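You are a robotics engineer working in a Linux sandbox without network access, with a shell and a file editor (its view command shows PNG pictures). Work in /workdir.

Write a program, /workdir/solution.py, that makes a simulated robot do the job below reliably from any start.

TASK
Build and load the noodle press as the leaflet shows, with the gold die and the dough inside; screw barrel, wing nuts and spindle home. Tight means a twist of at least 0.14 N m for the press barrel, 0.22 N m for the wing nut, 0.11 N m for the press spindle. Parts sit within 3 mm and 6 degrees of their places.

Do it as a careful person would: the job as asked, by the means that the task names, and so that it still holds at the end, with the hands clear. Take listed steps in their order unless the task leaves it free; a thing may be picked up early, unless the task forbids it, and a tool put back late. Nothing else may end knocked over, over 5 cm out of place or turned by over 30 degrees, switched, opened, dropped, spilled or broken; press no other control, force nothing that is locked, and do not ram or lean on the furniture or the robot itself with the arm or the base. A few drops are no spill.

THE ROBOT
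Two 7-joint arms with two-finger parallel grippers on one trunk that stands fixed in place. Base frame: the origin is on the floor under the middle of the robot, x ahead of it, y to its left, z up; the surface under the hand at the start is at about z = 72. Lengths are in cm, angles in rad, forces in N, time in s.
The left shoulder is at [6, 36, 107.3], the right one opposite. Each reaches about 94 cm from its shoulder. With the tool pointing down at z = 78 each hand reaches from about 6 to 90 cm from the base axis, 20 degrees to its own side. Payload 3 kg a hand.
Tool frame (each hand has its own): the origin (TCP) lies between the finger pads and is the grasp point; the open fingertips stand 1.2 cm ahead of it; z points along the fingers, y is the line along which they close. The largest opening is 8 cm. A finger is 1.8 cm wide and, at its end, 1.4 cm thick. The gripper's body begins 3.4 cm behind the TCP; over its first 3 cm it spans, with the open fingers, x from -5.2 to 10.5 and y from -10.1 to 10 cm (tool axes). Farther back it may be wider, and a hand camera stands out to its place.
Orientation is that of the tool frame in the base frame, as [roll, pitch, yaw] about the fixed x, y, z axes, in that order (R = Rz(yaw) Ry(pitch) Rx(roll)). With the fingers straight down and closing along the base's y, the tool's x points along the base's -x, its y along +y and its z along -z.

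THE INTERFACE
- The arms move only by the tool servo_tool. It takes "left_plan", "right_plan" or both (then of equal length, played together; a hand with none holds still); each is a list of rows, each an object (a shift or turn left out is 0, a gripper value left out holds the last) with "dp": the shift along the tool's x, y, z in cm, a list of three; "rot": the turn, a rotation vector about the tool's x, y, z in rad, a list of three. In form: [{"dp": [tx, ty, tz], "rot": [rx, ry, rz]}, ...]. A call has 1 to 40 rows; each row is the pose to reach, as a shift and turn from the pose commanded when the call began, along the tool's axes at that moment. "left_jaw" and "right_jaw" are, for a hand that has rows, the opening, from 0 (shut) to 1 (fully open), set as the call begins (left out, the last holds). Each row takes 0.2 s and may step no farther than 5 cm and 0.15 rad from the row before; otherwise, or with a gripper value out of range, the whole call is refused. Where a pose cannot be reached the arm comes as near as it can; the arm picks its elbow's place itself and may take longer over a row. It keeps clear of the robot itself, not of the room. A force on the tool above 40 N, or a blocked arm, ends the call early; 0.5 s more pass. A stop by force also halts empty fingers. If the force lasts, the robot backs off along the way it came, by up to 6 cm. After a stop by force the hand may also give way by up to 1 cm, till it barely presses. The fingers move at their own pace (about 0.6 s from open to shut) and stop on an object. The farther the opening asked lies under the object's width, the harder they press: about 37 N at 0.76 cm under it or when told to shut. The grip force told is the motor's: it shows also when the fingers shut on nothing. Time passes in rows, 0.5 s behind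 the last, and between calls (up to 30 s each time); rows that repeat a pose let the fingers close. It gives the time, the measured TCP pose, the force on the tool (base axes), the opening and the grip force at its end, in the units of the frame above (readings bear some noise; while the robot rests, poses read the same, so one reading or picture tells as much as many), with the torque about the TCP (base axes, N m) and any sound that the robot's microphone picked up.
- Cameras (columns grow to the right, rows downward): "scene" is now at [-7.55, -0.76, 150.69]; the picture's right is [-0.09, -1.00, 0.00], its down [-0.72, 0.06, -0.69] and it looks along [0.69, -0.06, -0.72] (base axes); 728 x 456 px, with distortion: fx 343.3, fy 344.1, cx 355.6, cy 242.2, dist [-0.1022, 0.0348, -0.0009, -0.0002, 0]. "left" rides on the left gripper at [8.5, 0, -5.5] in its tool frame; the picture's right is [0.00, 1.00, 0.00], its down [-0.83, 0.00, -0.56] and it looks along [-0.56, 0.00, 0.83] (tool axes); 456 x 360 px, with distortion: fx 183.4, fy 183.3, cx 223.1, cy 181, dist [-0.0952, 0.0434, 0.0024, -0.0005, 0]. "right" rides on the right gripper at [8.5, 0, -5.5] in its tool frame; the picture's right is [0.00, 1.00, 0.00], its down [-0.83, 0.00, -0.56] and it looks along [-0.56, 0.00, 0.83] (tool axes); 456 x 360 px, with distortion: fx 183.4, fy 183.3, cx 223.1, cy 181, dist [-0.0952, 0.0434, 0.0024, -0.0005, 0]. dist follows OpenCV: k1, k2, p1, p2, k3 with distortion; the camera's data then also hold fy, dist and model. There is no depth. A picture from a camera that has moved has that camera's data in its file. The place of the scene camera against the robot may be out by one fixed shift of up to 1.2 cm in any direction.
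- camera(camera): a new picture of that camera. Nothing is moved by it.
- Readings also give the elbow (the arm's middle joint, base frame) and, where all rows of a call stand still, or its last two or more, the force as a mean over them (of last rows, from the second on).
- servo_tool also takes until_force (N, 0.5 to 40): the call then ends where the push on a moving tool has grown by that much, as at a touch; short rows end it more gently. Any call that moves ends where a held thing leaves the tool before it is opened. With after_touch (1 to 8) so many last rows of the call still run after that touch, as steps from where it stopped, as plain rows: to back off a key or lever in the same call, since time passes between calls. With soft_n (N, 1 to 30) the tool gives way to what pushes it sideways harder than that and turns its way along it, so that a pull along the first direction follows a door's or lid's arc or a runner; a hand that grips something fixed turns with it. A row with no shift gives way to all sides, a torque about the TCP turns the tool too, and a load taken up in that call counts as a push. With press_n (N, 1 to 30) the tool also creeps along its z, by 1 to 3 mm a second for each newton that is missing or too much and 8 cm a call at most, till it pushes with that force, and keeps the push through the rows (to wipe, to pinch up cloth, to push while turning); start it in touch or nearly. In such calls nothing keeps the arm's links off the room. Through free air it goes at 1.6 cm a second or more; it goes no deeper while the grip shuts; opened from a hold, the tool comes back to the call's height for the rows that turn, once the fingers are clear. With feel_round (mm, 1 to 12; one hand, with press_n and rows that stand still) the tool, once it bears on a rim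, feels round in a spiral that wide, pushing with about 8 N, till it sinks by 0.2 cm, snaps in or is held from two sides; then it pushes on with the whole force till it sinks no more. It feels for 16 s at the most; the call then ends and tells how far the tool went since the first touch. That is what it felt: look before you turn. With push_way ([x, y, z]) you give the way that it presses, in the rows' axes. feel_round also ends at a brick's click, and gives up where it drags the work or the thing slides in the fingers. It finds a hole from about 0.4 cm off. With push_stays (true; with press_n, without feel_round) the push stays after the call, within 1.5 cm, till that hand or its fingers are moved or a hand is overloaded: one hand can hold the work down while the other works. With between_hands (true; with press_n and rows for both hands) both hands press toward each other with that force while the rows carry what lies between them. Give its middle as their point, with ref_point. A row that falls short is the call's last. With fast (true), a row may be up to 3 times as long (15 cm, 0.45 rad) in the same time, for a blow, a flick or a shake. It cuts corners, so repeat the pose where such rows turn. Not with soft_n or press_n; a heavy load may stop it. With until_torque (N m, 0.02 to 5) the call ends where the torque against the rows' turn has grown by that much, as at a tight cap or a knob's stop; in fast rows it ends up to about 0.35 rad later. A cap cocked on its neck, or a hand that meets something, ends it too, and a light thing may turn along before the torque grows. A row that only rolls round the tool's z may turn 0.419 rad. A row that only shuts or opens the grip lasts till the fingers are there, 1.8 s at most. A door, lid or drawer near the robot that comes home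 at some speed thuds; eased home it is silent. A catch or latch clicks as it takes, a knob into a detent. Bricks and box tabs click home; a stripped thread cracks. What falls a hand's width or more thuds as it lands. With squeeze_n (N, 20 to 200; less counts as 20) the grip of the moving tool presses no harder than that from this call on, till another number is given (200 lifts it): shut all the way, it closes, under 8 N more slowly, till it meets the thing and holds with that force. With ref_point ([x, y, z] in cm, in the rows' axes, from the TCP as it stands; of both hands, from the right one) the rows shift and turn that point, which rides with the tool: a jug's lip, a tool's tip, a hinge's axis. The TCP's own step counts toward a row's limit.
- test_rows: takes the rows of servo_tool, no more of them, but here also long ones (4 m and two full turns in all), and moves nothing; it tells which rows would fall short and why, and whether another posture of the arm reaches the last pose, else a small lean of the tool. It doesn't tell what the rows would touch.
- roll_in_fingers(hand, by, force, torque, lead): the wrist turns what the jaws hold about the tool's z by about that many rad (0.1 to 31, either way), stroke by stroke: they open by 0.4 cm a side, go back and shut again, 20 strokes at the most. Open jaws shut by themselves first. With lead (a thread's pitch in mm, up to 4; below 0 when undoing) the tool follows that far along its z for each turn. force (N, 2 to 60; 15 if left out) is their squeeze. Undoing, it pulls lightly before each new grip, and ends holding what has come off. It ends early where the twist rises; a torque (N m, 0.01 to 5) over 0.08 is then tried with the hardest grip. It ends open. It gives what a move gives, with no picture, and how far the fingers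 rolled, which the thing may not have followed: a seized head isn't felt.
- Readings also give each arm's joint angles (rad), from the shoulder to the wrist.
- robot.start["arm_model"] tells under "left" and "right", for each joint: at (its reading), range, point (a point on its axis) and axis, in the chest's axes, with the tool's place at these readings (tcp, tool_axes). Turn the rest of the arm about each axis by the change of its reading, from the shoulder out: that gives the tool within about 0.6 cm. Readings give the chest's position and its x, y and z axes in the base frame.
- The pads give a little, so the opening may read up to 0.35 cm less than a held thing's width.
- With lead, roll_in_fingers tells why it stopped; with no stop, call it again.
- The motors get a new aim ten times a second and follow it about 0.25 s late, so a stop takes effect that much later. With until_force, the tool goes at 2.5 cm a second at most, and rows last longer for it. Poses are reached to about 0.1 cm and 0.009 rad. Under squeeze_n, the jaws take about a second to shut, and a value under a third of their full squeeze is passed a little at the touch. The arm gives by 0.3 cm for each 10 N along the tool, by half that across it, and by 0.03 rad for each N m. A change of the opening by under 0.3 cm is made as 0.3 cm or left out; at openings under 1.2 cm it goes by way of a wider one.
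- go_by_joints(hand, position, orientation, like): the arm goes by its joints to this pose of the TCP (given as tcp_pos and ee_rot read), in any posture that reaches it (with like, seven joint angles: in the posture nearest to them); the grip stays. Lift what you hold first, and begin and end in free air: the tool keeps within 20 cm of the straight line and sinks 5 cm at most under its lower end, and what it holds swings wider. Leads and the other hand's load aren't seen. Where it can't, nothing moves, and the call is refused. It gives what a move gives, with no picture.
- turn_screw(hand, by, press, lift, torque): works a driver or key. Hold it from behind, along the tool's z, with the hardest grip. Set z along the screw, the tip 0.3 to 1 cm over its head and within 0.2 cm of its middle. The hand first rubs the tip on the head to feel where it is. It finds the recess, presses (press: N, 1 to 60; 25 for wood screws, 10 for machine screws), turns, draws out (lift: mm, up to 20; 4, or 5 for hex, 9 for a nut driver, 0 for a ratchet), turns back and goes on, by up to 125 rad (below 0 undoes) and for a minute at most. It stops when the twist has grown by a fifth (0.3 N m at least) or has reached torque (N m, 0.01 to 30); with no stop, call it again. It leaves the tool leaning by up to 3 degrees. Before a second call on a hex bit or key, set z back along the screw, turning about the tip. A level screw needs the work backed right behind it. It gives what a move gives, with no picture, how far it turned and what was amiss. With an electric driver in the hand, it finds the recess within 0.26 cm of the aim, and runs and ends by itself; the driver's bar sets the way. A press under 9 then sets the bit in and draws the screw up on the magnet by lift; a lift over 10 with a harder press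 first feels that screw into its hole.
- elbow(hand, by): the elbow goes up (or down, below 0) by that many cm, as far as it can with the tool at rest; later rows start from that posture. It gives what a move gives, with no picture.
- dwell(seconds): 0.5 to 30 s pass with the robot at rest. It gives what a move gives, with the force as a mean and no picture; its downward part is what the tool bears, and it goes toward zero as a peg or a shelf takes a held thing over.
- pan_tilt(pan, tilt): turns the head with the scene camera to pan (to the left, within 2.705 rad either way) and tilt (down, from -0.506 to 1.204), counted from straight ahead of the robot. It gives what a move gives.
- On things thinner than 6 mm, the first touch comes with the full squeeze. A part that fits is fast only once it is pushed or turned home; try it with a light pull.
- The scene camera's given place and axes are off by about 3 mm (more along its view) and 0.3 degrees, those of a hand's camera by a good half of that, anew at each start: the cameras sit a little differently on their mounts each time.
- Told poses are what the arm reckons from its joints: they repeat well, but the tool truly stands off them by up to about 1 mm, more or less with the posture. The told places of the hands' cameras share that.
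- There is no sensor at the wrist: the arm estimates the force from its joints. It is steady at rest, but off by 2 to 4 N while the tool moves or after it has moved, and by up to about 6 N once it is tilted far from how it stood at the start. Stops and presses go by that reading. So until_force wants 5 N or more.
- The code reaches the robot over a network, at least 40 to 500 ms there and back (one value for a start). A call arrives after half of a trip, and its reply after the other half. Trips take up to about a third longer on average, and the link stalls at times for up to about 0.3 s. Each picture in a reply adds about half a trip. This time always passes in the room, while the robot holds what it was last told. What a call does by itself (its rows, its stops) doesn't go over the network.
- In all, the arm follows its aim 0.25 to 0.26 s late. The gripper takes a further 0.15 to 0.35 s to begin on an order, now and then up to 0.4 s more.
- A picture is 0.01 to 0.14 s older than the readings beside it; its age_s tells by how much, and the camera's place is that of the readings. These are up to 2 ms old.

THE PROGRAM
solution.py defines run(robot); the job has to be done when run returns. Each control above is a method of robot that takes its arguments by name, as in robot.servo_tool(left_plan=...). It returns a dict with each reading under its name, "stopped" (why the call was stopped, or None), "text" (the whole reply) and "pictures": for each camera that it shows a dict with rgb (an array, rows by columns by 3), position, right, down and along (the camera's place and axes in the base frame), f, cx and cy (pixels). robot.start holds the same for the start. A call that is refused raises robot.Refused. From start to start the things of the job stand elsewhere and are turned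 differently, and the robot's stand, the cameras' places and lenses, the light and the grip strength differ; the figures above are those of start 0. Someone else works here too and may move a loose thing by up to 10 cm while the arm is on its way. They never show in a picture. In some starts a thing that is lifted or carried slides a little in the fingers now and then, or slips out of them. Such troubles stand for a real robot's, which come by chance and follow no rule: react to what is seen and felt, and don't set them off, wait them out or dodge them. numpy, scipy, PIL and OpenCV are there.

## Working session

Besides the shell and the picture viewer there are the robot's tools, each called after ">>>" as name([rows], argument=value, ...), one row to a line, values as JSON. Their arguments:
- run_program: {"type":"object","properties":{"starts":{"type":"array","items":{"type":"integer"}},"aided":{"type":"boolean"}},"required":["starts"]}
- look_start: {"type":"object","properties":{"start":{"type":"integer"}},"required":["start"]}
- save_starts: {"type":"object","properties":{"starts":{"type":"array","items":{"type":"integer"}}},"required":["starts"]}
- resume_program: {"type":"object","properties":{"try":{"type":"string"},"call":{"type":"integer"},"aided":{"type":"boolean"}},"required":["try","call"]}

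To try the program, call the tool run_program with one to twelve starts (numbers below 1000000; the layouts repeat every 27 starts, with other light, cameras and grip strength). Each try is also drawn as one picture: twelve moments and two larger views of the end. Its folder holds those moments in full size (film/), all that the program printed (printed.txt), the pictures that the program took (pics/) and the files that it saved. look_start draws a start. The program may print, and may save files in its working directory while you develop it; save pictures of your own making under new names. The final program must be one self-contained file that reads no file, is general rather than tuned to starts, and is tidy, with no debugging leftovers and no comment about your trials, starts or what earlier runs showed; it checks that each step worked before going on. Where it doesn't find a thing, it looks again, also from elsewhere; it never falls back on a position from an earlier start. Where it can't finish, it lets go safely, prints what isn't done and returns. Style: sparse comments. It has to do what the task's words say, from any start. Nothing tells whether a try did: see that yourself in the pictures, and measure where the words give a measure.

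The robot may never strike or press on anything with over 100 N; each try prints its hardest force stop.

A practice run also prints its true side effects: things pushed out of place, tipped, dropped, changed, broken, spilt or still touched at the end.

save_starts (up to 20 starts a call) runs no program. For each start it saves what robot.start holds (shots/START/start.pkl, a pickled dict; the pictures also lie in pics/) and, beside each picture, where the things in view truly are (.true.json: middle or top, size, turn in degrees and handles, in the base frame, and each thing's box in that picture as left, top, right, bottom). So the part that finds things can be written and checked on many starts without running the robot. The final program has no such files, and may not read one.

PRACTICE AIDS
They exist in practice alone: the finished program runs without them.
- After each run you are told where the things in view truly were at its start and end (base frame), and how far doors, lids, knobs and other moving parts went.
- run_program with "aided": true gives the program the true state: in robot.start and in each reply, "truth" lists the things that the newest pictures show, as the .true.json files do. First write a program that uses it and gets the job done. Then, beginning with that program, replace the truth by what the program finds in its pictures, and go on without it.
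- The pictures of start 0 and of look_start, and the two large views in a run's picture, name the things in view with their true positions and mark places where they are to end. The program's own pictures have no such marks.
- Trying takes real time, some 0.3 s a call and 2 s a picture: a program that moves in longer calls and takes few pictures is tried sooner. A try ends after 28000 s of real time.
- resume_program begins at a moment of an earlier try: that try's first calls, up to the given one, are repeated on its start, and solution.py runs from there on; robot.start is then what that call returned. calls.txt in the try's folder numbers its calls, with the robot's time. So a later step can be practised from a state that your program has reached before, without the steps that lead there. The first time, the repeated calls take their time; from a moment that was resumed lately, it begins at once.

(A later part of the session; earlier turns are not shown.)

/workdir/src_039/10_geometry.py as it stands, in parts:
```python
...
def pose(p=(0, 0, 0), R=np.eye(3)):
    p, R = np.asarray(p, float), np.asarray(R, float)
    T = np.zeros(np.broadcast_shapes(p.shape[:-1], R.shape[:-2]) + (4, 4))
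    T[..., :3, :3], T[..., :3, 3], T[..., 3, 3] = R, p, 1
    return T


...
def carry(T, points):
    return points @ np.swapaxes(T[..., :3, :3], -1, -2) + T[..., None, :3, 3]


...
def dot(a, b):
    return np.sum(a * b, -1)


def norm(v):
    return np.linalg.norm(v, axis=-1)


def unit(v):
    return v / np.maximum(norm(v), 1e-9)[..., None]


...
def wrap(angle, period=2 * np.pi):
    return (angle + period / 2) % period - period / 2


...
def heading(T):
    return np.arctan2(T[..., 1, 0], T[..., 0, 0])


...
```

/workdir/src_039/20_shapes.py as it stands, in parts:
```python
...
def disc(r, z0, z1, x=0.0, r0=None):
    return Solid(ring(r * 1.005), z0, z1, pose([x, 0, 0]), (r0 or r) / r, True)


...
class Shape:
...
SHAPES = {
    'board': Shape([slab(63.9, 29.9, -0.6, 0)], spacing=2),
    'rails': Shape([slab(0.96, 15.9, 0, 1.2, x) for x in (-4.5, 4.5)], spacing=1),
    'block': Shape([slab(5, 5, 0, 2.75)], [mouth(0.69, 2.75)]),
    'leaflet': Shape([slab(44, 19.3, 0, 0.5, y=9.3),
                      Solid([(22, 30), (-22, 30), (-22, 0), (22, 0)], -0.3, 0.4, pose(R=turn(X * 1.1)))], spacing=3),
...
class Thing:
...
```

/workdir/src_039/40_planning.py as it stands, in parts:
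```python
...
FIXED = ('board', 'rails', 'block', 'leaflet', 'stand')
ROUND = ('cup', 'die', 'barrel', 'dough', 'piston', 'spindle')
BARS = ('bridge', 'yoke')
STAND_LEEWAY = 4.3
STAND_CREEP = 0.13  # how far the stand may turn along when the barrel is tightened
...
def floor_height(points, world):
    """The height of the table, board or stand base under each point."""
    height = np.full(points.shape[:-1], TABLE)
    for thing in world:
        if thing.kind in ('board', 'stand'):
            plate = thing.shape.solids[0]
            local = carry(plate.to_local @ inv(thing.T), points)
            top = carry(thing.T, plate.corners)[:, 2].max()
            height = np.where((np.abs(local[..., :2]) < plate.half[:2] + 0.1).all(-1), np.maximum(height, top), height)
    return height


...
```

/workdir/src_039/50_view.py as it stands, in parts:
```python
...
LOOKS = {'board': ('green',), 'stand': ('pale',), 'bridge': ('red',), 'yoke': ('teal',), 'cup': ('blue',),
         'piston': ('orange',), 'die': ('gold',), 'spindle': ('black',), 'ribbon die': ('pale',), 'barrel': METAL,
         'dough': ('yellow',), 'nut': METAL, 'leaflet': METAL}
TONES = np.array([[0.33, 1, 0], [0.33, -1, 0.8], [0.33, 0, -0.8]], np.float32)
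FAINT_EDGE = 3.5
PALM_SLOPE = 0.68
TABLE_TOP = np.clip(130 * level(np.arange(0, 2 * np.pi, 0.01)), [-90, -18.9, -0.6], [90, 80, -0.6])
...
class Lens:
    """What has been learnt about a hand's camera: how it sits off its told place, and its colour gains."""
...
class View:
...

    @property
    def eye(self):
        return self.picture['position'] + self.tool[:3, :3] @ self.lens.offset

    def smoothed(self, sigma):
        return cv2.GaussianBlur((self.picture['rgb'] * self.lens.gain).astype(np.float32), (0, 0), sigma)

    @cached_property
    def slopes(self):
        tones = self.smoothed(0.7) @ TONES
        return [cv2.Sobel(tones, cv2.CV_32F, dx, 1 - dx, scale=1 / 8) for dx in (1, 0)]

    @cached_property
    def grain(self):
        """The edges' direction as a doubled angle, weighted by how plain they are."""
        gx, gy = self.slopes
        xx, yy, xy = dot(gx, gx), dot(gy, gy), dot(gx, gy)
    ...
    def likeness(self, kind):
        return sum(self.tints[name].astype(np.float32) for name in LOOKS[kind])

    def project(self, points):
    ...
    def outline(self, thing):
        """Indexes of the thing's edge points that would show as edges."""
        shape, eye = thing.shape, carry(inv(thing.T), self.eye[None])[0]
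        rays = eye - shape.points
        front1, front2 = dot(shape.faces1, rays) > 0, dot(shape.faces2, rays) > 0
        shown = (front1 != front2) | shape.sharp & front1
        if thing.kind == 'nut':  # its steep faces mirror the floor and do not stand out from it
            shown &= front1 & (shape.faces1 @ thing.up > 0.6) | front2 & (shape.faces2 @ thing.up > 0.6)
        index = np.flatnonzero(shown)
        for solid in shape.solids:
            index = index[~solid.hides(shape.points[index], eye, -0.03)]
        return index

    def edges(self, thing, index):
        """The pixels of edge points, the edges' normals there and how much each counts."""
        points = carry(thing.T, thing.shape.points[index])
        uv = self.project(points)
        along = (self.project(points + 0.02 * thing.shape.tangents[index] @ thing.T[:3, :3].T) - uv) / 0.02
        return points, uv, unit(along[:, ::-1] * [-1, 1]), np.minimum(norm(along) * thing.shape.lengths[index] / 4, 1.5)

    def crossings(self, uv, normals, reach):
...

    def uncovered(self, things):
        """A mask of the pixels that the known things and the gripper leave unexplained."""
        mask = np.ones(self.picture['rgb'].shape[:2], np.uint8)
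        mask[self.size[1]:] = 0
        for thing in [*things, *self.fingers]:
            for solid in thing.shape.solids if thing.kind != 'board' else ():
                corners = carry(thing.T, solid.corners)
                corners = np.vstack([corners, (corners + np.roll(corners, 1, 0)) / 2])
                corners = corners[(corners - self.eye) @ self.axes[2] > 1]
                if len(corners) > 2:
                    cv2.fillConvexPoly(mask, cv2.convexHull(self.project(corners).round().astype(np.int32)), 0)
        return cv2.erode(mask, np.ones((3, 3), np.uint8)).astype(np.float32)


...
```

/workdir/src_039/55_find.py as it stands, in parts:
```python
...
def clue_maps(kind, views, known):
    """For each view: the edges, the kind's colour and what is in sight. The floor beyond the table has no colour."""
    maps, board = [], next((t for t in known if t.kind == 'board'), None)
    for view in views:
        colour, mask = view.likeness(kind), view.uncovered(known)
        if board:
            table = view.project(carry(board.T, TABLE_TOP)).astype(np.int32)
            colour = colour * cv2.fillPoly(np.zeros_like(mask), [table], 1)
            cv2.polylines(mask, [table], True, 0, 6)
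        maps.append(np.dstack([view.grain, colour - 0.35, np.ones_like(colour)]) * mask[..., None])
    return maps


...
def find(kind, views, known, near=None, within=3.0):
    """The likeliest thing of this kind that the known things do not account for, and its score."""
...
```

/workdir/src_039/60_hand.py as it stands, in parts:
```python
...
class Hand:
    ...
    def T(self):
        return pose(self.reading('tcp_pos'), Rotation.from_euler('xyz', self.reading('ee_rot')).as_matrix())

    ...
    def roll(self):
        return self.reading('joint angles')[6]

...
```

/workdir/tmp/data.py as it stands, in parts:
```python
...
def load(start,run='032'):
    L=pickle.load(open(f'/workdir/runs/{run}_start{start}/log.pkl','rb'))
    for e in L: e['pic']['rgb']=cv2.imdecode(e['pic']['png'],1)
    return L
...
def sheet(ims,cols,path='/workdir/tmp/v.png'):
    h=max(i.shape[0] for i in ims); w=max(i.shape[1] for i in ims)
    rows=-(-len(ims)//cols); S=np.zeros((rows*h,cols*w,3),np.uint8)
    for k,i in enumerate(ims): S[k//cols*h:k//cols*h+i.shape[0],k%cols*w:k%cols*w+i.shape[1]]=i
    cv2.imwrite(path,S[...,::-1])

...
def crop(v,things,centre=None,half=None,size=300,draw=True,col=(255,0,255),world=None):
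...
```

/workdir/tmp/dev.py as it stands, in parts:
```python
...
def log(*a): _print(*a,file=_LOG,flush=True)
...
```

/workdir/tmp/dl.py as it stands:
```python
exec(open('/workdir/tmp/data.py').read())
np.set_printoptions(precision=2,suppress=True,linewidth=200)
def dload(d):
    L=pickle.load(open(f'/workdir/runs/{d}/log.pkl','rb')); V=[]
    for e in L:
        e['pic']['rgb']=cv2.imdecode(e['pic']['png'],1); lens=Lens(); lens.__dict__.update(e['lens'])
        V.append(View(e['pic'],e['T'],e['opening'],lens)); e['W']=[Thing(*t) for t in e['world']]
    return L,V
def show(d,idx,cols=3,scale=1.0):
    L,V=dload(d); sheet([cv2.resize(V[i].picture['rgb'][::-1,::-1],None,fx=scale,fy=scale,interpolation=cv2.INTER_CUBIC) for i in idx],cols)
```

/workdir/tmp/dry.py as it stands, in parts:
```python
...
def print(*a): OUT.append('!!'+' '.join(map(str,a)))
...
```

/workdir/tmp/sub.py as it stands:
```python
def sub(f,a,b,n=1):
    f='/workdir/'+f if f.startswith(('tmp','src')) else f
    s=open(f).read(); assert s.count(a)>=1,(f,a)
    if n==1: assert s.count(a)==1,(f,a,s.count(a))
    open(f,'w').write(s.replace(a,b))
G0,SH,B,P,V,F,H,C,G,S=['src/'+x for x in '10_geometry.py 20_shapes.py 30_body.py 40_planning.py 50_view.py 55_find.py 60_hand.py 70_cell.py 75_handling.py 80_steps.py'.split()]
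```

```bash
cd /workdir; cat > tmp/nb.py <<'E'
exec(open('/workdir/tmp/dl.py').read())
import time,os
SHAPES['blot']=Shape([disc(2.3,-1.0,1.6)],spacing=3)
if not os.path.exists('/workdir/tmp/nuts2.pkl'):
    close,surv=pickle.load(open('/workdir/tmp/nuts.pkl','rb')); rng=np.random.default_rng(0)
    keepp={90:.17,0:.35,120:.6,150:1,80:1}
    close=[c for c in close if rng.random()<keepp[round(c['t']['tilt'],-1)] or c['t']['centre'][2]>74.3]
    pickle.dump((close,surv),open('/workdir/tmp/nuts2.pkl','wb'))
close,surv=pickle.load(open('/workdir/tmp/nuts2.pkl','rb'))
def mk(e):
    p=dict(e['pic']); p['rgb']=cv2.imdecode(p['png'],1); lens=Lens(); lens.__dict__.update(e['lens']); return View(p,e['T'],e['opening'],lens)
def tilt(f): return np.degrees(np.arccos(np.clip(f.T[2,2],-1,1)))
def judge(f,t): return (norm((f.p-t['centre'])[:2]),abs(tilt(f)-t['tilt']),abs(np.degrees(wrap(heading(f.T)-np.radians(t['yaw']),np.pi)))) if f else (9,99,99)
def blots(ts): return [Thing('blot',pose(t['centre'])) for t in ts]
def bench_close(verbose=False,neg=True,sel=None):
    R={};N=[];t0=time.time()
    for n,c in enumerate(close):
        t=c['t']
        if sel and not sel(c): continue
        V=[mk(e) for e in c['E']]; W=[Thing(*w) for w in c['world'] if w[0]!='nut' or w[1][2,3]>80]; W=[w for w in W if w.kind in FIXED or norm(w.p-t['centre'])>1.5]
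        f,sc=find('nut',V,W+blots([q for q in c['nuts'] if q is not t]),np.array(t['centre']),2.5); j=judge(f,t)
        cls='plate' if t['centre'][2]>74.3 else round(t['tilt'],-1)
        R.setdefault(cls,[]).append([sc,*j])
        if verbose and (sc<.45 or j[0]>.4 or j[1]>12 or j[2]>10): print(n,c['d'],c['i'],t['centre'],t['tilt'],'sc %.2f'%sc,np.array(j))
        if neg and n%2==0:
            g,s2=find('nut',V,W+blots(c['nuts']),np.array(t['centre']),14); N.append(s2)
            if verbose and s2>.35: print('  neg',n,c['d'],c['i'],'%.2f'%s2,g.p,'%.0f'%tilt(g))
    for k,v in R.items():
        v=np.array(v); print(k,len(v),'score',np.percentile(v[:,0],[0,10,50]),'err',np.percentile(v[:,1],[50,90,100]),'tilt>12:',(v[:,2]>12).sum(),'yaw>10:',(v[:,3]>10).sum())
    if N: print('neg',np.sort(N)[::-1][:8],np.median(N),'%.0fs'%(time.time()-t0),flush=True)
def bench_surv(verbose=False):
    Ps=[];N=[];t0=time.time(); seen=set()
    for c in surv:
        key=(c['d'][3:],tuple(tuple(t['centre']) for t in c['nuts']))
        if key in seen or c['d']=='039_start16' and c['i']>10: continue
        seen.add(key)
        V=[mk(e) for e in c['E']]; W=[Thing(*w) for w in c['world'] if w[0]!='nut' or w[1][2,3]>80]; rest=list(c['nuts'])
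        for _ in range(len(rest)):
            f,sc=find('nut',V,W+blots([q for q in c['nuts'] if q not in rest]))
            t=min(rest,key=lambda t:judge(f,t)[0]); j=judge(f,t); rest.remove(t); Ps.append([sc,*j])
            if verbose and (sc<.5 or j[0]>.5 or j[1]>12 or j[2]>15): print(c['d'],c['i'],t['centre'],t['tilt'],'sc %.2f'%sc,np.array(j),f and f.p)
        g,s2=find('nut',V,W+blots(c['nuts'])); N.append(s2)
        if verbose and s2>.35: print('  neg',c['d'],c['i'],'%.2f'%s2,g.p,'%.0f'%tilt(g))
    v=np.array(Ps); ok=v[:,1]<.6
    print('survey',len(v),'found',ok.sum(),'score',np.sort(v[ok,0])[:6],np.median(v[ok,0]),'tilt>12:',(v[ok,2]>12).sum(),'yaw>15:',(v[ok,3]>15).sum(),'neg',np.sort(N)[::-1][:6],'%.0fs'%(time.time()-t0),flush=True)
E
export OMP_NUM_THREADS=1; python3 -c "
exec(open('/workdir/tmp/nb.py').read()); bench_surv(True)" > tmp/p2.txt 2>&1 &
sleep 8; python3 -c "
exec(open('/workdir/tmp/nb.py').read()); bench_close(True)"; wait; cat tmp/p2.txt; rm tmp/nuts.pkl
```

```text
0 036_start10 9 [59.1, -36.3, 72.7] 123 sc 0.42 [ 0.82 29.74 39.01]
1 036_start10 20 [59.1, -36.3, 72.7] 123 sc 0.49 [ 1.14 33.2  42.88]
  neg 2 036_start10 21 0.43 [ 73.34 -32.98  73.28] 126
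3 036_start10 43 [59.1, -36.3, 72.7] 123 sc 0.59 [ 1.02 24.97 88.6 ]
  neg 10 036_start16 38 0.43 [58.39  1.15 73.28] 125
  neg 14 036_start16 54 0.55 [67.55 22.84 73.3 ] 123
  neg 22 036_start17 217 0.50 [ 86.71 -21.36  73.3 ] 123
24 036_start17 229 [63.3, -25.1, 73.3] 123 sc 0.61 [ 0.83 33.   87.47]
  neg 26 036_start17 245 0.50 [ 59.22 -11.56  73.3 ] 123
28 036_start17 246 [63.3, -25.1, 73.3] 123 sc 0.86 [ 0.95  0.02 45.77]
  neg 28 036_start17 246 0.60 [ 59.79 -21.56  73.3 ] 123
39 036_start2 51 [61.6, -23.5, 73.4] 90 sc 0.81 [ 0.07 32.98 62.97]
  neg 40 036_start2 52 0.60 [ 65.15 -34.06  73.26] 125
  neg 46 036_start33 71 0.46 [55.04 -6.55 72.7 ] 123
  neg 48 036_start4 41 0.52 [ 68.2  -12.24  73.3 ] 123
  neg 50 036_start8 20 0.51 [ 86.7  -14.74  73.2 ] 118
  neg 52 036_start8 26 0.35 [80.48 -3.98 73.3 ] 123
56 039_start10 24 [59.1, -36.3, 72.7] 123 sc 0.44 [ 0.62 33.   76.37]
  neg 56 039_start10 24 0.36 [ 66.42 -34.76  73.3 ] 123
57 039_start10 50 [59.1, -36.3, 72.7] 123 sc 0.56 [ 0.91 33.11 78.29]
58 039_start10 51 [59.1, -36.3, 72.7] 123 sc 0.57 [ 1.09 32.37 81.82]
  neg 58 039_start10 51 0.58 [ 61.41 -51.    72.7 ] 123
  neg 66 039_start16 10 0.51 [ 58.88 -18.18  73.3 ] 123
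  neg 70 039_start17 58 0.55 [ 86.66 -19.66  73.28] 126
74 039_start19 13 [88.1, -11.7, 73.0] 153 sc 0.48 [  0.55 153.    18.36]
75 039_start19 14 [88.1, -11.7, 73.0] 153 sc 0.52 [  0.57 153.    19.5 ]
  neg 76 039_start19 15 0.43 [87.4   2.37 73.3 ] 123
77 039_start19 24 [88.1, -11.7, 73.0] 153 sc 0.48 [ 0.11 63.   52.72]
78 039_start19 40 [88.1, -11.7, 73.0] 153 sc 0.55 [  0.58 153.    14.16]
79 039_start19 41 [88.1, -11.7, 73.0] 153 sc 0.50 [ 0.25 63.   56.39]
80 039_start19 42 [88.1, -11.7, 73.0] 153 sc 0.33 [ 0.38 24.49 15.4 ]
  neg 80 039_start19 42 0.38 [ 75.16 -11.65  74.82] 90
83 039_start19 46 [88.1, -11.7, 73.0] 153 sc 0.73 [  0.51 126.52   6.57]
84 039_start19 47 [88.1, -11.7, 73.0] 153 sc 0.57 [  0.48 153.     7.04]
  neg 86 039_start19 85 0.58 [85.92  1.12 73.3 ] 123
87 039_start19 86 [74.7, 8.7, 73.6] 77 sc 0.32 [ 1.13 77.   85.81]
89 039_start19 101 [74.7, 8.7, 73.6] 77 sc 0.48 [ 1.55  6.47 29.71]
90 039_start19 103 [88.1, -11.7, 73.0] 153 sc 0.46 [  0.54 153.    18.08]
  neg 92 039_start19 109 0.41 [87.78 16.9  73.33] 92
95 039_start19 134 [88.1, -11.7, 73.0] 153 sc 0.53 [ 0.82 30.02 33.47]
96 039_start19 135 [88.1, -11.7, 73.0] 153 sc 0.61 [ 2.36 30.02 43.97]
  neg 96 039_start19 135 0.67 [86.37  0.79 73.3 ] 123
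97 039_start19 157 [88.1, -11.7, 73.0] 153 sc 0.52 [  0.42 138.81   1.34]
98 039_start19 198 [88.1, -11.7, 73.0] 153 sc 0.49 [  0.53 153.    17.8 ]
99 039_start19 229 [88.1, -11.7, 73.0] 153 sc 0.46 [ 0.46  7.4  10.06]
  neg 100 039_start2 13 0.47 [ 95.72 -18.29  72.82] 90
  neg 106 039_start25 36 0.44 [ 83.17 -14.1   73.41] 88
110 039_start25 59 [75.1, -11.0, 74.8] 90 sc 0.00 [ 9 99 99]
  neg 110 039_start25 59 0.66 [86.01 -6.34 73.42] 90
111 039_start25 60 [75.1, -11.0, 74.8] 90 sc 0.00 [ 9 99 99]
112 039_start25 61 [75.1, -11.0, 74.8] 90 sc 0.00 [ 9 99 99]
113 039_start25 62 [75.1, -11.0, 74.8] 90 sc 0.00 [ 9 99 99]
  neg 120 039_start8 12 0.40 [ 71.11 -10.54  74.63] 80
120 22 score [0.42 0.49 0.64] err [0.15 1.01 1.14] tilt>12: 7 yaw>10: 8
90 60 score [0.52 0.65 0.82] err [0.11 0.19 0.32] tilt>12: 1 yaw>10: 1
0 15 score [0.62 0.68 0.72] err [0.07 0.14 0.17] tilt>12: 0 yaw>10: 0
150 15 score [0.33 0.46 0.52] err [0.51 0.72 2.36] tilt>12: 13 yaw>10: 11
80 7 score [0.32 0.42 0.68] err [0.15 1.3  1.55] tilt>12: 1 yaw>10: 2
plate 4 score [0. 0. 0.] err [9. 9. 9.] tilt>12: 4 yaw>10: 4
neg [0.67 0.66 0.6  0.6  0.58 0.58 0.55 0.55] 0.25271175176822125 115s
036_start10 7 [59.1, -36.3, 72.7] 123 sc 0.55 [34.99  0.02 26.52] [ 87.75 -16.22  73.3 ]
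  neg 036_start10 7 0.55 [ 87.75 -16.22  73.3 ] 123
  neg 036_start11 7 0.42 [86.65 12.41 73.3 ] 123
  neg 036_start16 7 0.52 [86.84 13.13 73.3 ] 123
  neg 036_start16 113 0.51 [92.82 37.69 72.7 ] 123
  neg 036_start17 7 0.52 [93.01 37.75 72.7 ] 123
  neg 036_start17 62 0.42 [93.24 37.34 72.7 ] 123
  neg 036_start2 7 0.39 [ 94.57 -17.76  72.82] 90
  neg 036_start2 31 0.39 [ 96.13 -17.68  72.82] 90
  neg 036_start33 7 0.45 [86.78 13.14 73.3 ] 123
  neg 036_start4 7 0.45 [86.74 13.02 73.3 ] 123
  neg 036_start4 24 0.45 [86.8  12.67 73.3 ] 123
  neg 036_start8 7 0.55 [86.87 30.41 73.3 ] 123
  neg 036_start8 18 0.55 [86.94 31.01 73.3 ] 123
  neg 039_start1 7 0.46 [86.78 12.53 73.3 ] 123
  neg 039_start1 54 0.38 [86.78 -4.11 73.3 ] 123
039_start10 76 [59.1, -36.3, 72.7] 123 sc 0.43 [0.21 0.02 0.23] [ 58.98 -36.48  72.7 ]
  neg 039_start17 51 0.46 [93.45 37.23 72.7 ] 123
  neg 039_start19 7 0.46 [86.85 22.91 73.3 ] 123
039_start19 23 [88.1, -11.7, 73.0] 153 sc 0.47 [35.26 30.02  2.08] [86.84 23.54 73.3 ]
  neg 039_start19 23 0.47 [86.84 23.54 73.3 ] 123
  neg 039_start2 30 0.40 [86.74 14.34 73.3 ] 123
  neg 039_start21 7 0.46 [86.95 13.81 73.3 ] 123
  neg 039_start25 7 0.46 [86.87 25.55 73.3 ] 123
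039_start25 70 [75.1, -11.0, 74.8] 90 sc 0.44 [13.17 32.98 30.27] [87.04 -5.44 73.3 ]
  neg 039_start25 70 0.44 [87.04 -5.44 73.3 ] 123
039_start8 136 [73.8, -16.2, 73.4] 90 sc 0.61 [ 9.21  8.18 63.63] [68.88 -8.42 74.6 ]
  neg 039_start8 136 0.61 [68.88 -8.42 74.6 ] 98
survey 45 found 41 score [0.43 0.53 0.61 0.62 0.62 0.63] 0.7504481057566476 tilt>12: 0 yaw>15: 0 neg [0.61 0.55 0.55 0.55 0.52 0.52] 420s
```

```bash
cd /workdir; cat > tmp/t.py <<'E'
exec(open('/workdir/tmp/nb.py').read())
ims=[]
for n in [0,1,3,24,28,39,56,57,74,75,77,78,80,83,95,97,87,89,110,111,112,113,5,8,12,16,30,35,44,60,63,101]:
    c=close[n]; v=mk(c['E'][0]); t=Thing('nut',pose(c['t']['centre'])); im=crop(v,[t],size=180,draw=False).copy(); cv2.putText(im,'%d t%d'%(n,c['t']['tilt']),(3,14),0,.5,(255,255,255)); ims.append(im)
sheet(ims,8)
E
python3 tmp/t.py
```

```text
(no output)
```

View /workdir/tmp/v.png

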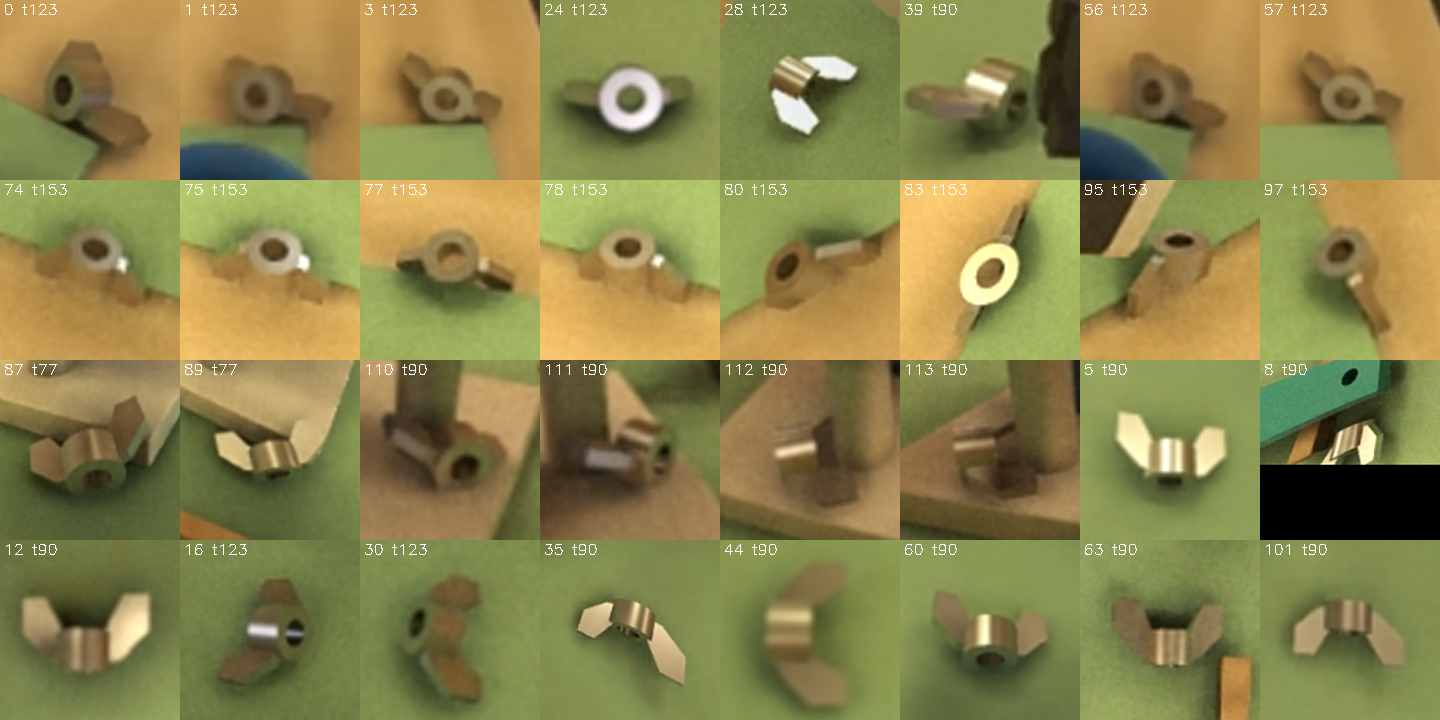

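```bash
cd /workdir; cat > tmp/e1.py <<'E'
exec(open('/workdir/tmp/sub.py').read())
sub(V,'''        shown = (front1 != front2) | shape.sharp & front1
        if thing.kind == 'nut':  # its steep faces mirror the floor and do not stand out from it
            shown &= front1 & (shape.faces1 @ thing.up > 0.6) | front2 & (shape.faces2 @ thing.up > 0.6)
        index = np.flatnonzero(shown)
''','''        index = np.flatnonzero((front1 != front2) | shape.sharp & front1)
''')
sub(V,'''        points = carry(thing.T, thing.shape.points[index])
        uv = self.project(points)
        along = (self.project(points + 0.02 * thing.shape.tangents[index] @ thing.T[:3, :3].T) - uv) / 0.02
        return points, uv, unit(along[:, ::-1] * [-1, 1]), np.minimum(norm(along) * thing.shape.lengths[index] / 4, 1.5)
''','''        shape, R = thing.shape, thing.T[:3, :3]
        points = carry(thing.T, shape.points[index])
        uv = self.project(points)
        along = (self.project(points + 0.02 * shape.tangents[index] @ R.T) - uv) / 0.02
        weights = np.minimum(norm(along) * shape.lengths[index] / 4, 1.5)
        if thing.kind == 'nut':  # its steep faces mirror the floor and hardly stand out from it
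            faces = np.array([shape.faces1[index], shape.faces2[index]]) @ R.T
            weights *= np.clip(NW[0] + NW[1] * np.max(faces[..., 2] * (dot(faces, self.eye - points) > 0), 0), NW[0], 1)
        return points, uv, unit(along[:, ::-1] * [-1, 1]), weights
''')
sub(V,'''FAINT_EDGE = 3.5''','''FAINT_EDGE = 3.5
NW = [0.3, 1.0]''')
sub(V,'''    def uncovered(self, things):
        """A mask of the pixels that the known things and the gripper leave unexplained."""
        mask = np.ones(self.picture['rgb'].shape[:2], np.uint8)
        mask[self.size[1]:] = 0
        for thing in [*things, *self.fingers]:
            for solid in thing.shape.solids if thing.kind != 'board' else ():
                corners = carry(thing.T, solid.corners)
                corners = np.vstack([corners, (corners + np.roll(corners, 1, 0)) / 2])
                corners = corners[(corners - self.eye) @ self.axes[2] > 1]
                if len(corners) > 2:
                    cv2.fillConvexPoly(mask, cv2.convexHull(self.project(corners).round().astype(np.int32)), 0)
        return cv2.erode(mask, np.ones((3, 3), np.uint8)).astype(np.float32)
''','''    def paint(self, image, thing, solid, value):
        corners = carry(thing.T, solid.corners)
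        corners = np.vstack([corners, (corners + np.roll(corners, 1, 0)) / 2])
        corners = corners[(corners - self.eye) @ self.axes[2] > 1]
        if len(corners) > 2:
            cv2.fillConvexPoly(image, cv2.convexHull(self.project(corners).round().astype(np.int32)), value)
        return image

    def uncovered(self, things):
        """A mask of the pixels that the known things and the gripper leave unexplained. Floors explain only their edges."""
        mask = np.ones(self.picture['rgb'].shape[:2], np.uint8)
        mask[self.size[1]:] = 0
        for thing in [*things, *self.fingers]:
            shape = thing.shape
            for solid in shape.solids[thing.kind in FLOORS:]:
                self.paint(mask, thing, solid, 0)
            if thing.kind in FLOORS:
                ends = shape.points + np.multiply.outer([-0.5, 0.5], shape.tangents * shape.lengths[:, None])
                lines = self.project(carry(thing.T, ends[:, self.outline(thing)].swapaxes(0, 1)))
                cv2.polylines(mask, list(lines.round().astype(np.int32)), False, 0, 2)
        return cv2.erode(mask, np.ones((3, 3), np.uint8)).astype(np.float32)
''')
sub(P,"BARS = ('bridge', 'yoke')","BARS = ('bridge', 'yoke')\nFLOORS = ('board', 'stand')")
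sub(P,"if thing.kind in ('board', 'stand'):","if thing.kind in FLOORS:")
sub(F,'''    maps, board = [], next((t for t in known if t.kind == 'board'), None)
    for view in views:
        colour, mask = view.likeness(kind), view.uncovered(known)
        if board:
            table = view.project(carry(board.T, TABLE_TOP)).astype(np.int32)
            colour = colour * cv2.fillPoly(np.zeros_like(mask), [table], 1)
            cv2.polylines(mask, [table], True, 0, 6)
''','''    maps = []
    for view in views:
        colour, mask = view.likeness(kind), view.uncovered(known)
        for thing in known:
            if thing.kind == 'board':
                table = view.project(carry(thing.T, TABLE_TOP)).astype(np.int32)
                colour *= cv2.fillPoly(np.zeros_like(mask), [table], 1)
                cv2.polylines(mask, [table], True, 0, 6)
            if thing.kind == 'stand' and {'pale', 'yellow'} & set(LOOKS[kind]):  # on the pale plate only edges tell
                plate = view.paint(np.zeros_like(mask), thing, thing.shape.solids[0], 1)
                colour *= 1 - plate * (1 - 2.5 * cv2.GaussianBlur(norm(view.grain) * mask, (0, 0), 2.5)).clip(0)
''')
E
python3 tmp/e1.py; export OMP_NUM_THREADS=1; python3 -c "
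exec(open('/workdir/tmp/nb.py').read()); 
for NW[:] in ([.15,1.2],[.5,1]): print(NW); bench_close()" > tmp/p2.txt 2>&1 &
python3 -c "
exec(open('/workdir/tmp/nb.py').read()); bench_close(True); NW[:]=1,0; bench_close()"; wait; cat tmp/p2.txt
```

```text
1 036_start10 20 [59.1, -36.3, 72.7] 123 sc 0.45 [0.06 0.02 1.6 ]
2 036_start10 21 [59.1, -36.3, 72.7] 123 sc 0.42 [ 0.77 41.69 69.89]
3 036_start10 43 [59.1, -36.3, 72.7] 123 sc 0.41 [0.08 0.02 0.75]
  neg 6 036_start10 59 0.40 [74.98 -5.83 74.62] 90
  neg 10 036_start16 38 0.48 [75.96 -0.18 74.62] 90
  neg 24 036_start17 229 0.48 [ 71.01 -12.02  74.27] 96
  neg 26 036_start17 245 0.42 [ 73.66 -13.2   74.5 ] 123
  neg 28 036_start17 246 0.46 [ 73.04 -16.7   74.5 ] 123
  neg 30 036_start17 283 0.47 [ 73.67 -13.32  74.62] 90
  neg 34 036_start17 410 0.37 [ 73.78 -14.6   74.62] 90
  neg 42 036_start33 27 0.58 [76.97  0.63 74.62] 90
  neg 48 036_start4 41 0.36 [71.87 -9.41 74.62] 90
  neg 54 039_start1 16 0.40 [ 76.48 -13.4   74.62] 90
56 039_start10 24 [59.1, -36.3, 72.7] 123 sc 0.38 [0.01 0.02 1.01]
57 039_start10 50 [59.1, -36.3, 72.7] 123 sc 0.42 [0.12 0.02 0.7 ]
  neg 60 039_start10 62 0.57 [77.73  0.76 74.62] 90
  neg 64 039_start11 47 0.41 [72.49  0.95 74.62] 90
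  neg 66 039_start16 10 0.46 [ 61.03 -11.39  73.42] 90
  neg 68 039_start17 22 0.41 [77.97 -5.66 74.62] 90
74 039_start19 13 [88.1, -11.7, 73.0] 153 sc 0.37 [ 0.24 63.    0.09]
75 039_start19 14 [88.1, -11.7, 73.0] 153 sc 0.37 [ 0.49 48.    2.54]
76 039_start19 15 [88.1, -11.7, 73.0] 153 sc 0.51 [ 0.43 70.79 17.71]
  neg 76 039_start19 15 0.37 [ 75.96 -10.61  74.85] 0
77 039_start19 24 [88.1, -11.7, 73.0] 153 sc 0.48 [ 0.56 63.   23.86]
78 039_start19 40 [88.1, -11.7, 73.0] 153 sc 0.39 [ 0.18 41.69  0.49]
  neg 78 039_start19 40 0.40 [ 76.41 -11.02  74.62] 90
79 039_start19 41 [88.1, -11.7, 73.0] 153 sc 0.48 [ 0.58 72.86 33.35]
80 039_start19 42 [88.1, -11.7, 73.0] 153 sc 0.33 [ 0.26 34.55 19.15]
81 039_start19 44 [89.8, 12.4, 72.8] 90 sc 0.50 [ 1.47  2.14 10.9 ]
83 039_start19 46 [88.1, -11.7, 73.0] 153 sc 0.40 [ 0.58 56.68 36.33]
84 039_start19 47 [88.1, -11.7, 73.0] 153 sc 0.47 [ 0.76 75.96 13.96]
87 039_start19 86 [74.7, 8.7, 73.6] 77 sc 0.47 [ 3.55 13.   88.91]
88 039_start19 97 [74.7, 8.7, 73.6] 77 sc 0.78 [ 0.13  0.46 12.2 ]
  neg 88 039_start19 97 0.44 [78.45  5.65 74.5 ] 123
90 039_start19 103 [88.1, -11.7, 73.0] 153 sc 0.36 [ 0.17 64.38  0.64]
95 039_start19 134 [88.1, -11.7, 73.0] 153 sc 0.39 [0.06 2.19 1.19]
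97 039_start19 157 [88.1, -11.7, 73.0] 153 sc 0.48 [ 0.2  13.81 13.29]
98 039_start19 198 [88.1, -11.7, 73.0] 153 sc 0.39 [ 0.27 63.    2.79]
  neg 98 039_start19 198 0.45 [79.17  0.45 74.62] 90
99 039_start19 229 [88.1, -11.7, 73.0] 153 sc 0.45 [ 0.35 17.02 16.09]
  neg 100 039_start2 13 0.46 [ 94.94 -17.6   72.82] 90
  neg 104 039_start21 32 0.60 [71.76 -8.05 74.62] 90
110 039_start25 59 [75.1, -11.0, 74.8] 90 sc 0.56 [ 1.44  5.27 37.77]
  neg 110 039_start25 59 0.56 [76.86 -7.24 74.62] 90
111 039_start25 60 [75.1, -11.0, 74.8] 90 sc 0.53 [ 0.26  0.   10.9 ]
112 039_start25 61 [75.1, -11.0, 74.8] 90 sc 0.51 [1.23 0.   5.78]
  neg 112 039_start25 61 0.58 [80.47  1.28 74.5 ] 123
  neg 114 039_start33 47 0.42 [76.48  2.68 74.62] 90
  neg 118 039_start4 65 0.37 [ 73.44 -11.17  74.62] 90
  neg 120 039_start8 12 0.55 [76.9  -1.17 74.5 ] 123
  neg 122 039_start8 30 0.52 [73.59 -6.04 74.5 ] 123
120 22 score [0.38 0.42 0.6 ] err [0.09 0.23 0.77] tilt>12: 1 yaw>10: 1
90 60 score [0.5  0.61 0.76] err [0.12 0.21 1.47] tilt>12: 0 yaw>10: 1
0 15 score [0.54 0.56 0.61] err [0.07 0.14 0.17] tilt>12: 0 yaw>10: 0
150 15 score [0.33 0.37 0.4 ] err [0.27 0.58 0.76] tilt>12: 13 yaw>10: 8
80 7 score [0.47 0.55 0.69] err [0.16 1.54 3.55] tilt>12: 1 yaw>10: 2
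plate 4 score [0.51 0.52 0.54] err [0.75 1.38 1.44] tilt>12: 0 yaw>10: 2
neg [0.6  0.58 0.58 0.57 0.56 0.55 0.52 0.48] 0.32773959369984884 102s
120 22 score [0.38 0.42 0.59] err [0.08 0.19 0.27] tilt>12: 0 yaw>10: 0
90 60 score [0.48 0.6  0.74] err [0.11 0.2  1.06] tilt>12: 0 yaw>10: 1
0 15 score [0.48 0.51 0.54] err [0.08 0.15 0.18] tilt>12: 0 yaw>10: 0
150 15 score [0.32 0.34 0.42] err [0.27 0.75 0.9 ] tilt>12: 14 yaw>10: 9
80 7 score [0.63 0.64 0.68] err [0.12 0.15 0.15] tilt>12: 1 yaw>10: 0
plate 4 score [0.48 0.49 0.51] err [0.84 1.74 1.94] tilt>12: 0 yaw>10: 0
neg [0.6  0.59 0.57 0.55 0.53 0.53 0.53 0.51] 0.3386323383843676 108s
[0.15, 1.2]
120 22 score [0.41 0.42 0.6 ] err [0.11 0.76 0.95] tilt>12: 5 yaw>10: 5
90 60 score [0.52 0.64 0.78] err [0.12 0.2  0.33] tilt>12: 0 yaw>10: 0
0 15 score [0.56 0.58 0.63] err [0.07 0.14 0.17] tilt>12: 0 yaw>10: 0
150 15 score [0.33 0.37 0.44] err [0.41 0.58 0.73] tilt>12: 14 yaw>10: 8
80 7 score [0.46 0.56 0.7 ] err [0.16 1.79 3.5 ] tilt>12: 1 yaw>10: 3
plate 4 score [0.52 0.53 0.56] err [1.27 1.77 1.97] tilt>12: 0 yaw>10: 2
neg [0.63 0.59 0.59 0.58 0.57 0.54 0.53 0.49] 0.33862111184356913 114s
[0.5, 1]
120 22 score [0.39 0.42 0.59] err [0.09 0.23 0.78] tilt>12: 1 yaw>10: 1
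90 60 score [0.48 0.6  0.75] err [0.12 0.2  1.46] tilt>12: 0 yaw>10: 1
0 15 score [0.52 0.54 0.57] err [0.07 0.14 0.17] tilt>12: 0 yaw>10: 0
150 15 score [0.33 0.35 0.45] err [0.34 0.73 0.94] tilt>12: 14 yaw>10: 9
80 7 score [0.46 0.56 0.7 ] err [0.11 1.53 3.58] tilt>12: 1 yaw>10: 2
plate 4 score [0.49 0.5  0.55] err [1.02 1.73 1.94] tilt>12: 0 yaw>10: 1
neg [0.59 0.57 0.57 0.55 0.54 0.54 0.53 0.52] 0.3384976424516634 107s
```

```bash
cd /workdir; cat > tmp/t.py <<'E'
exec(open('/workdir/tmp/nb.py').read())
NW[:]=.5,1
ims=[]
for n in [10,24,26,42,60,104,120,122,110,111,112,113]:
    c=close[n]; t=c['t']; V=[mk(e) for e in c['E']]; W=[Thing(*w) for w in c['world'] if w[0]!='nut' or w[1][2,3]>80]; W=[w for w in W if w.kind in FIXED or norm(w.p-t['centre'])>1.5]
    K=W+blots(c['nuts'])*(not 110<=n<=113)
    g,s2=find('nut',V,K,np.array(t['centre']),14 if K!=W else 2.5); v=V[0]
    m=clue_maps('nut',V,K)[0]; a=crop(v,[g],size=240,half=60,draw=True)
    v.picture['rgb']=(np.dstack([norm(m[...,:2]),m[...,2]+.35*m[...,3],.3*m[...,3]]).clip(0,1)*255).astype(np.uint8)
    b=crop(v,[g],size=240,half=60,draw=False); a=a.copy(); cv2.putText(a,'%d %.2f'%(n,s2),(3,14),0,.5,(255,255,255)); ims+=[a,b]
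sheet(ims,6)
E
python3 tmp/t.py
```

```text
(no output)
```

View /workdir/tmp/v.png

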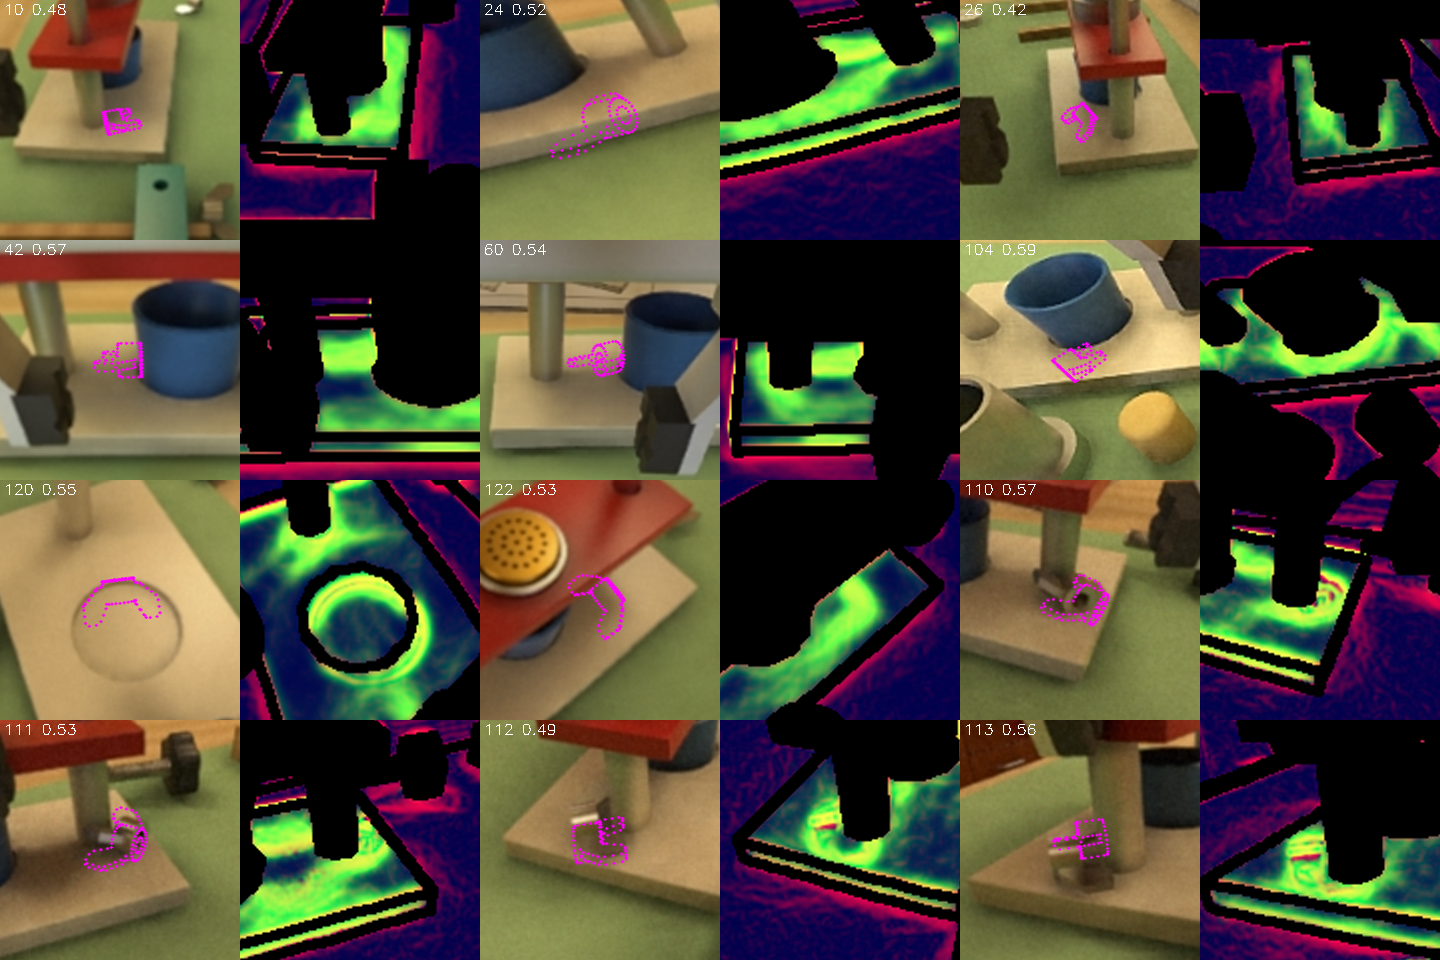

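```bash
cd /workdir; cat > tmp/e1.py <<'E'
exec(open('/workdir/tmp/sub.py').read())
sub(F,'''                colour *= 1 - plate * (1 - 2.5 * cv2.GaussianBlur(norm(view.grain) * mask, (0, 0), 2.5)).clip(0)
''','''                colour += plate * (view.clutter(mask) - colour)
''')
sub(V,'''    @cached_property
    def tints(self):''','''    def clutter(self, mask):
        """How much fine detail there is around each pixel; soft shadows have none."""
        fine, coarse = (np.log(self.smoothed(sigma).sum(-1) + 36) for sigma in (0.8, 1.8))
        detail = np.abs(fine - coarse) * cv2.erode(mask, np.ones((5, 5), np.uint8))
        return np.clip(CL[0] * cv2.GaussianBlur(detail, (0, 0), 3) - CL[1], 0, 1)

    @cached_property
    def tints(self):''')
sub(V,'NW = [0.3, 1.0]','NW = [0.5, 1.0]\nCL = [50, 0.3]')
E
python3 tmp/e1.py; python3 tmp/t.py
```

```text
Traceback (most recent call last):
  File "/workdir/tmp/t.py", line 8, in <module>
    m=clue_maps('nut',V,K)[0]; a=crop(v,[g],size=240,half=60,draw=True)
                                 ~~~~^^^^^^^^^^^^^^^^^^^^^^^^^^^^^^^^^^
  File "<string>", line 25, in crop
AttributeError: 'NoneType' object has no attribute 'p'
```

View /workdir/tmp/v.png

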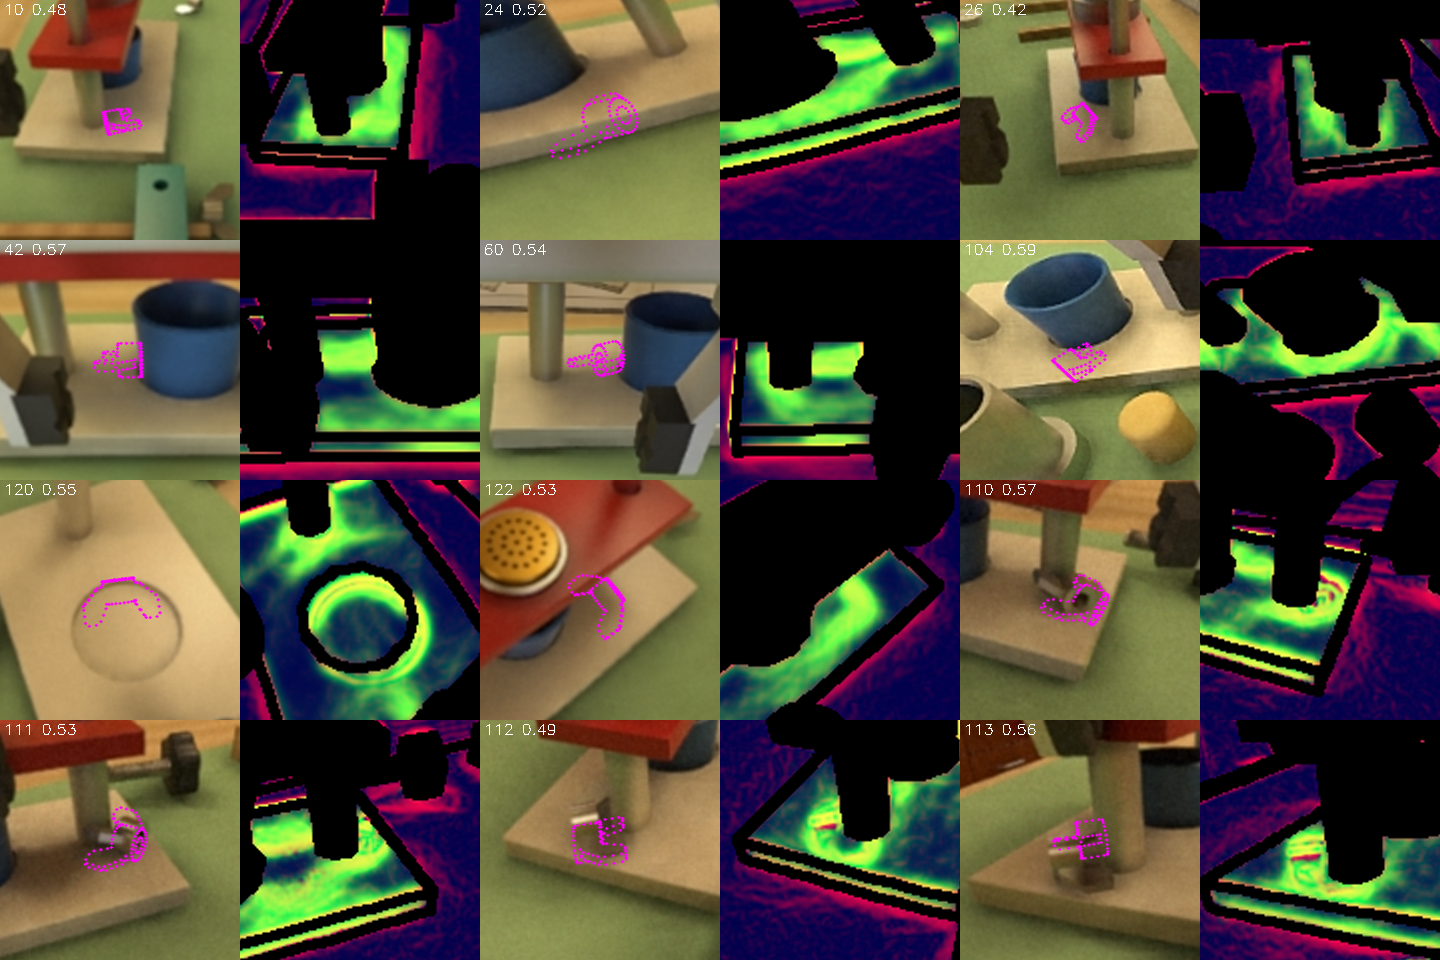

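```bash
cd /workdir; sed -i 's/; v=V\[0\]$/; v=V[0]; g=g or Thing("nut",pose([77,-3,74.6]))/; s/for n in \[10,24,26,42,60,104,120,122,110,111,112,113\]/for n in [10,24,42,104,120,1,74,81,110,111,112,113]/; s/(not 110<=n<=113)/(not (110<=n<=113 or n in (1,74,81)))/' tmp/t.py; sed -i 's/m\[...,2\]+.35\*m\[...,3\],/v.clutter(m[...,3]),/' tmp/t.py; python3 tmp/t.py
```

```text
(no output)
```

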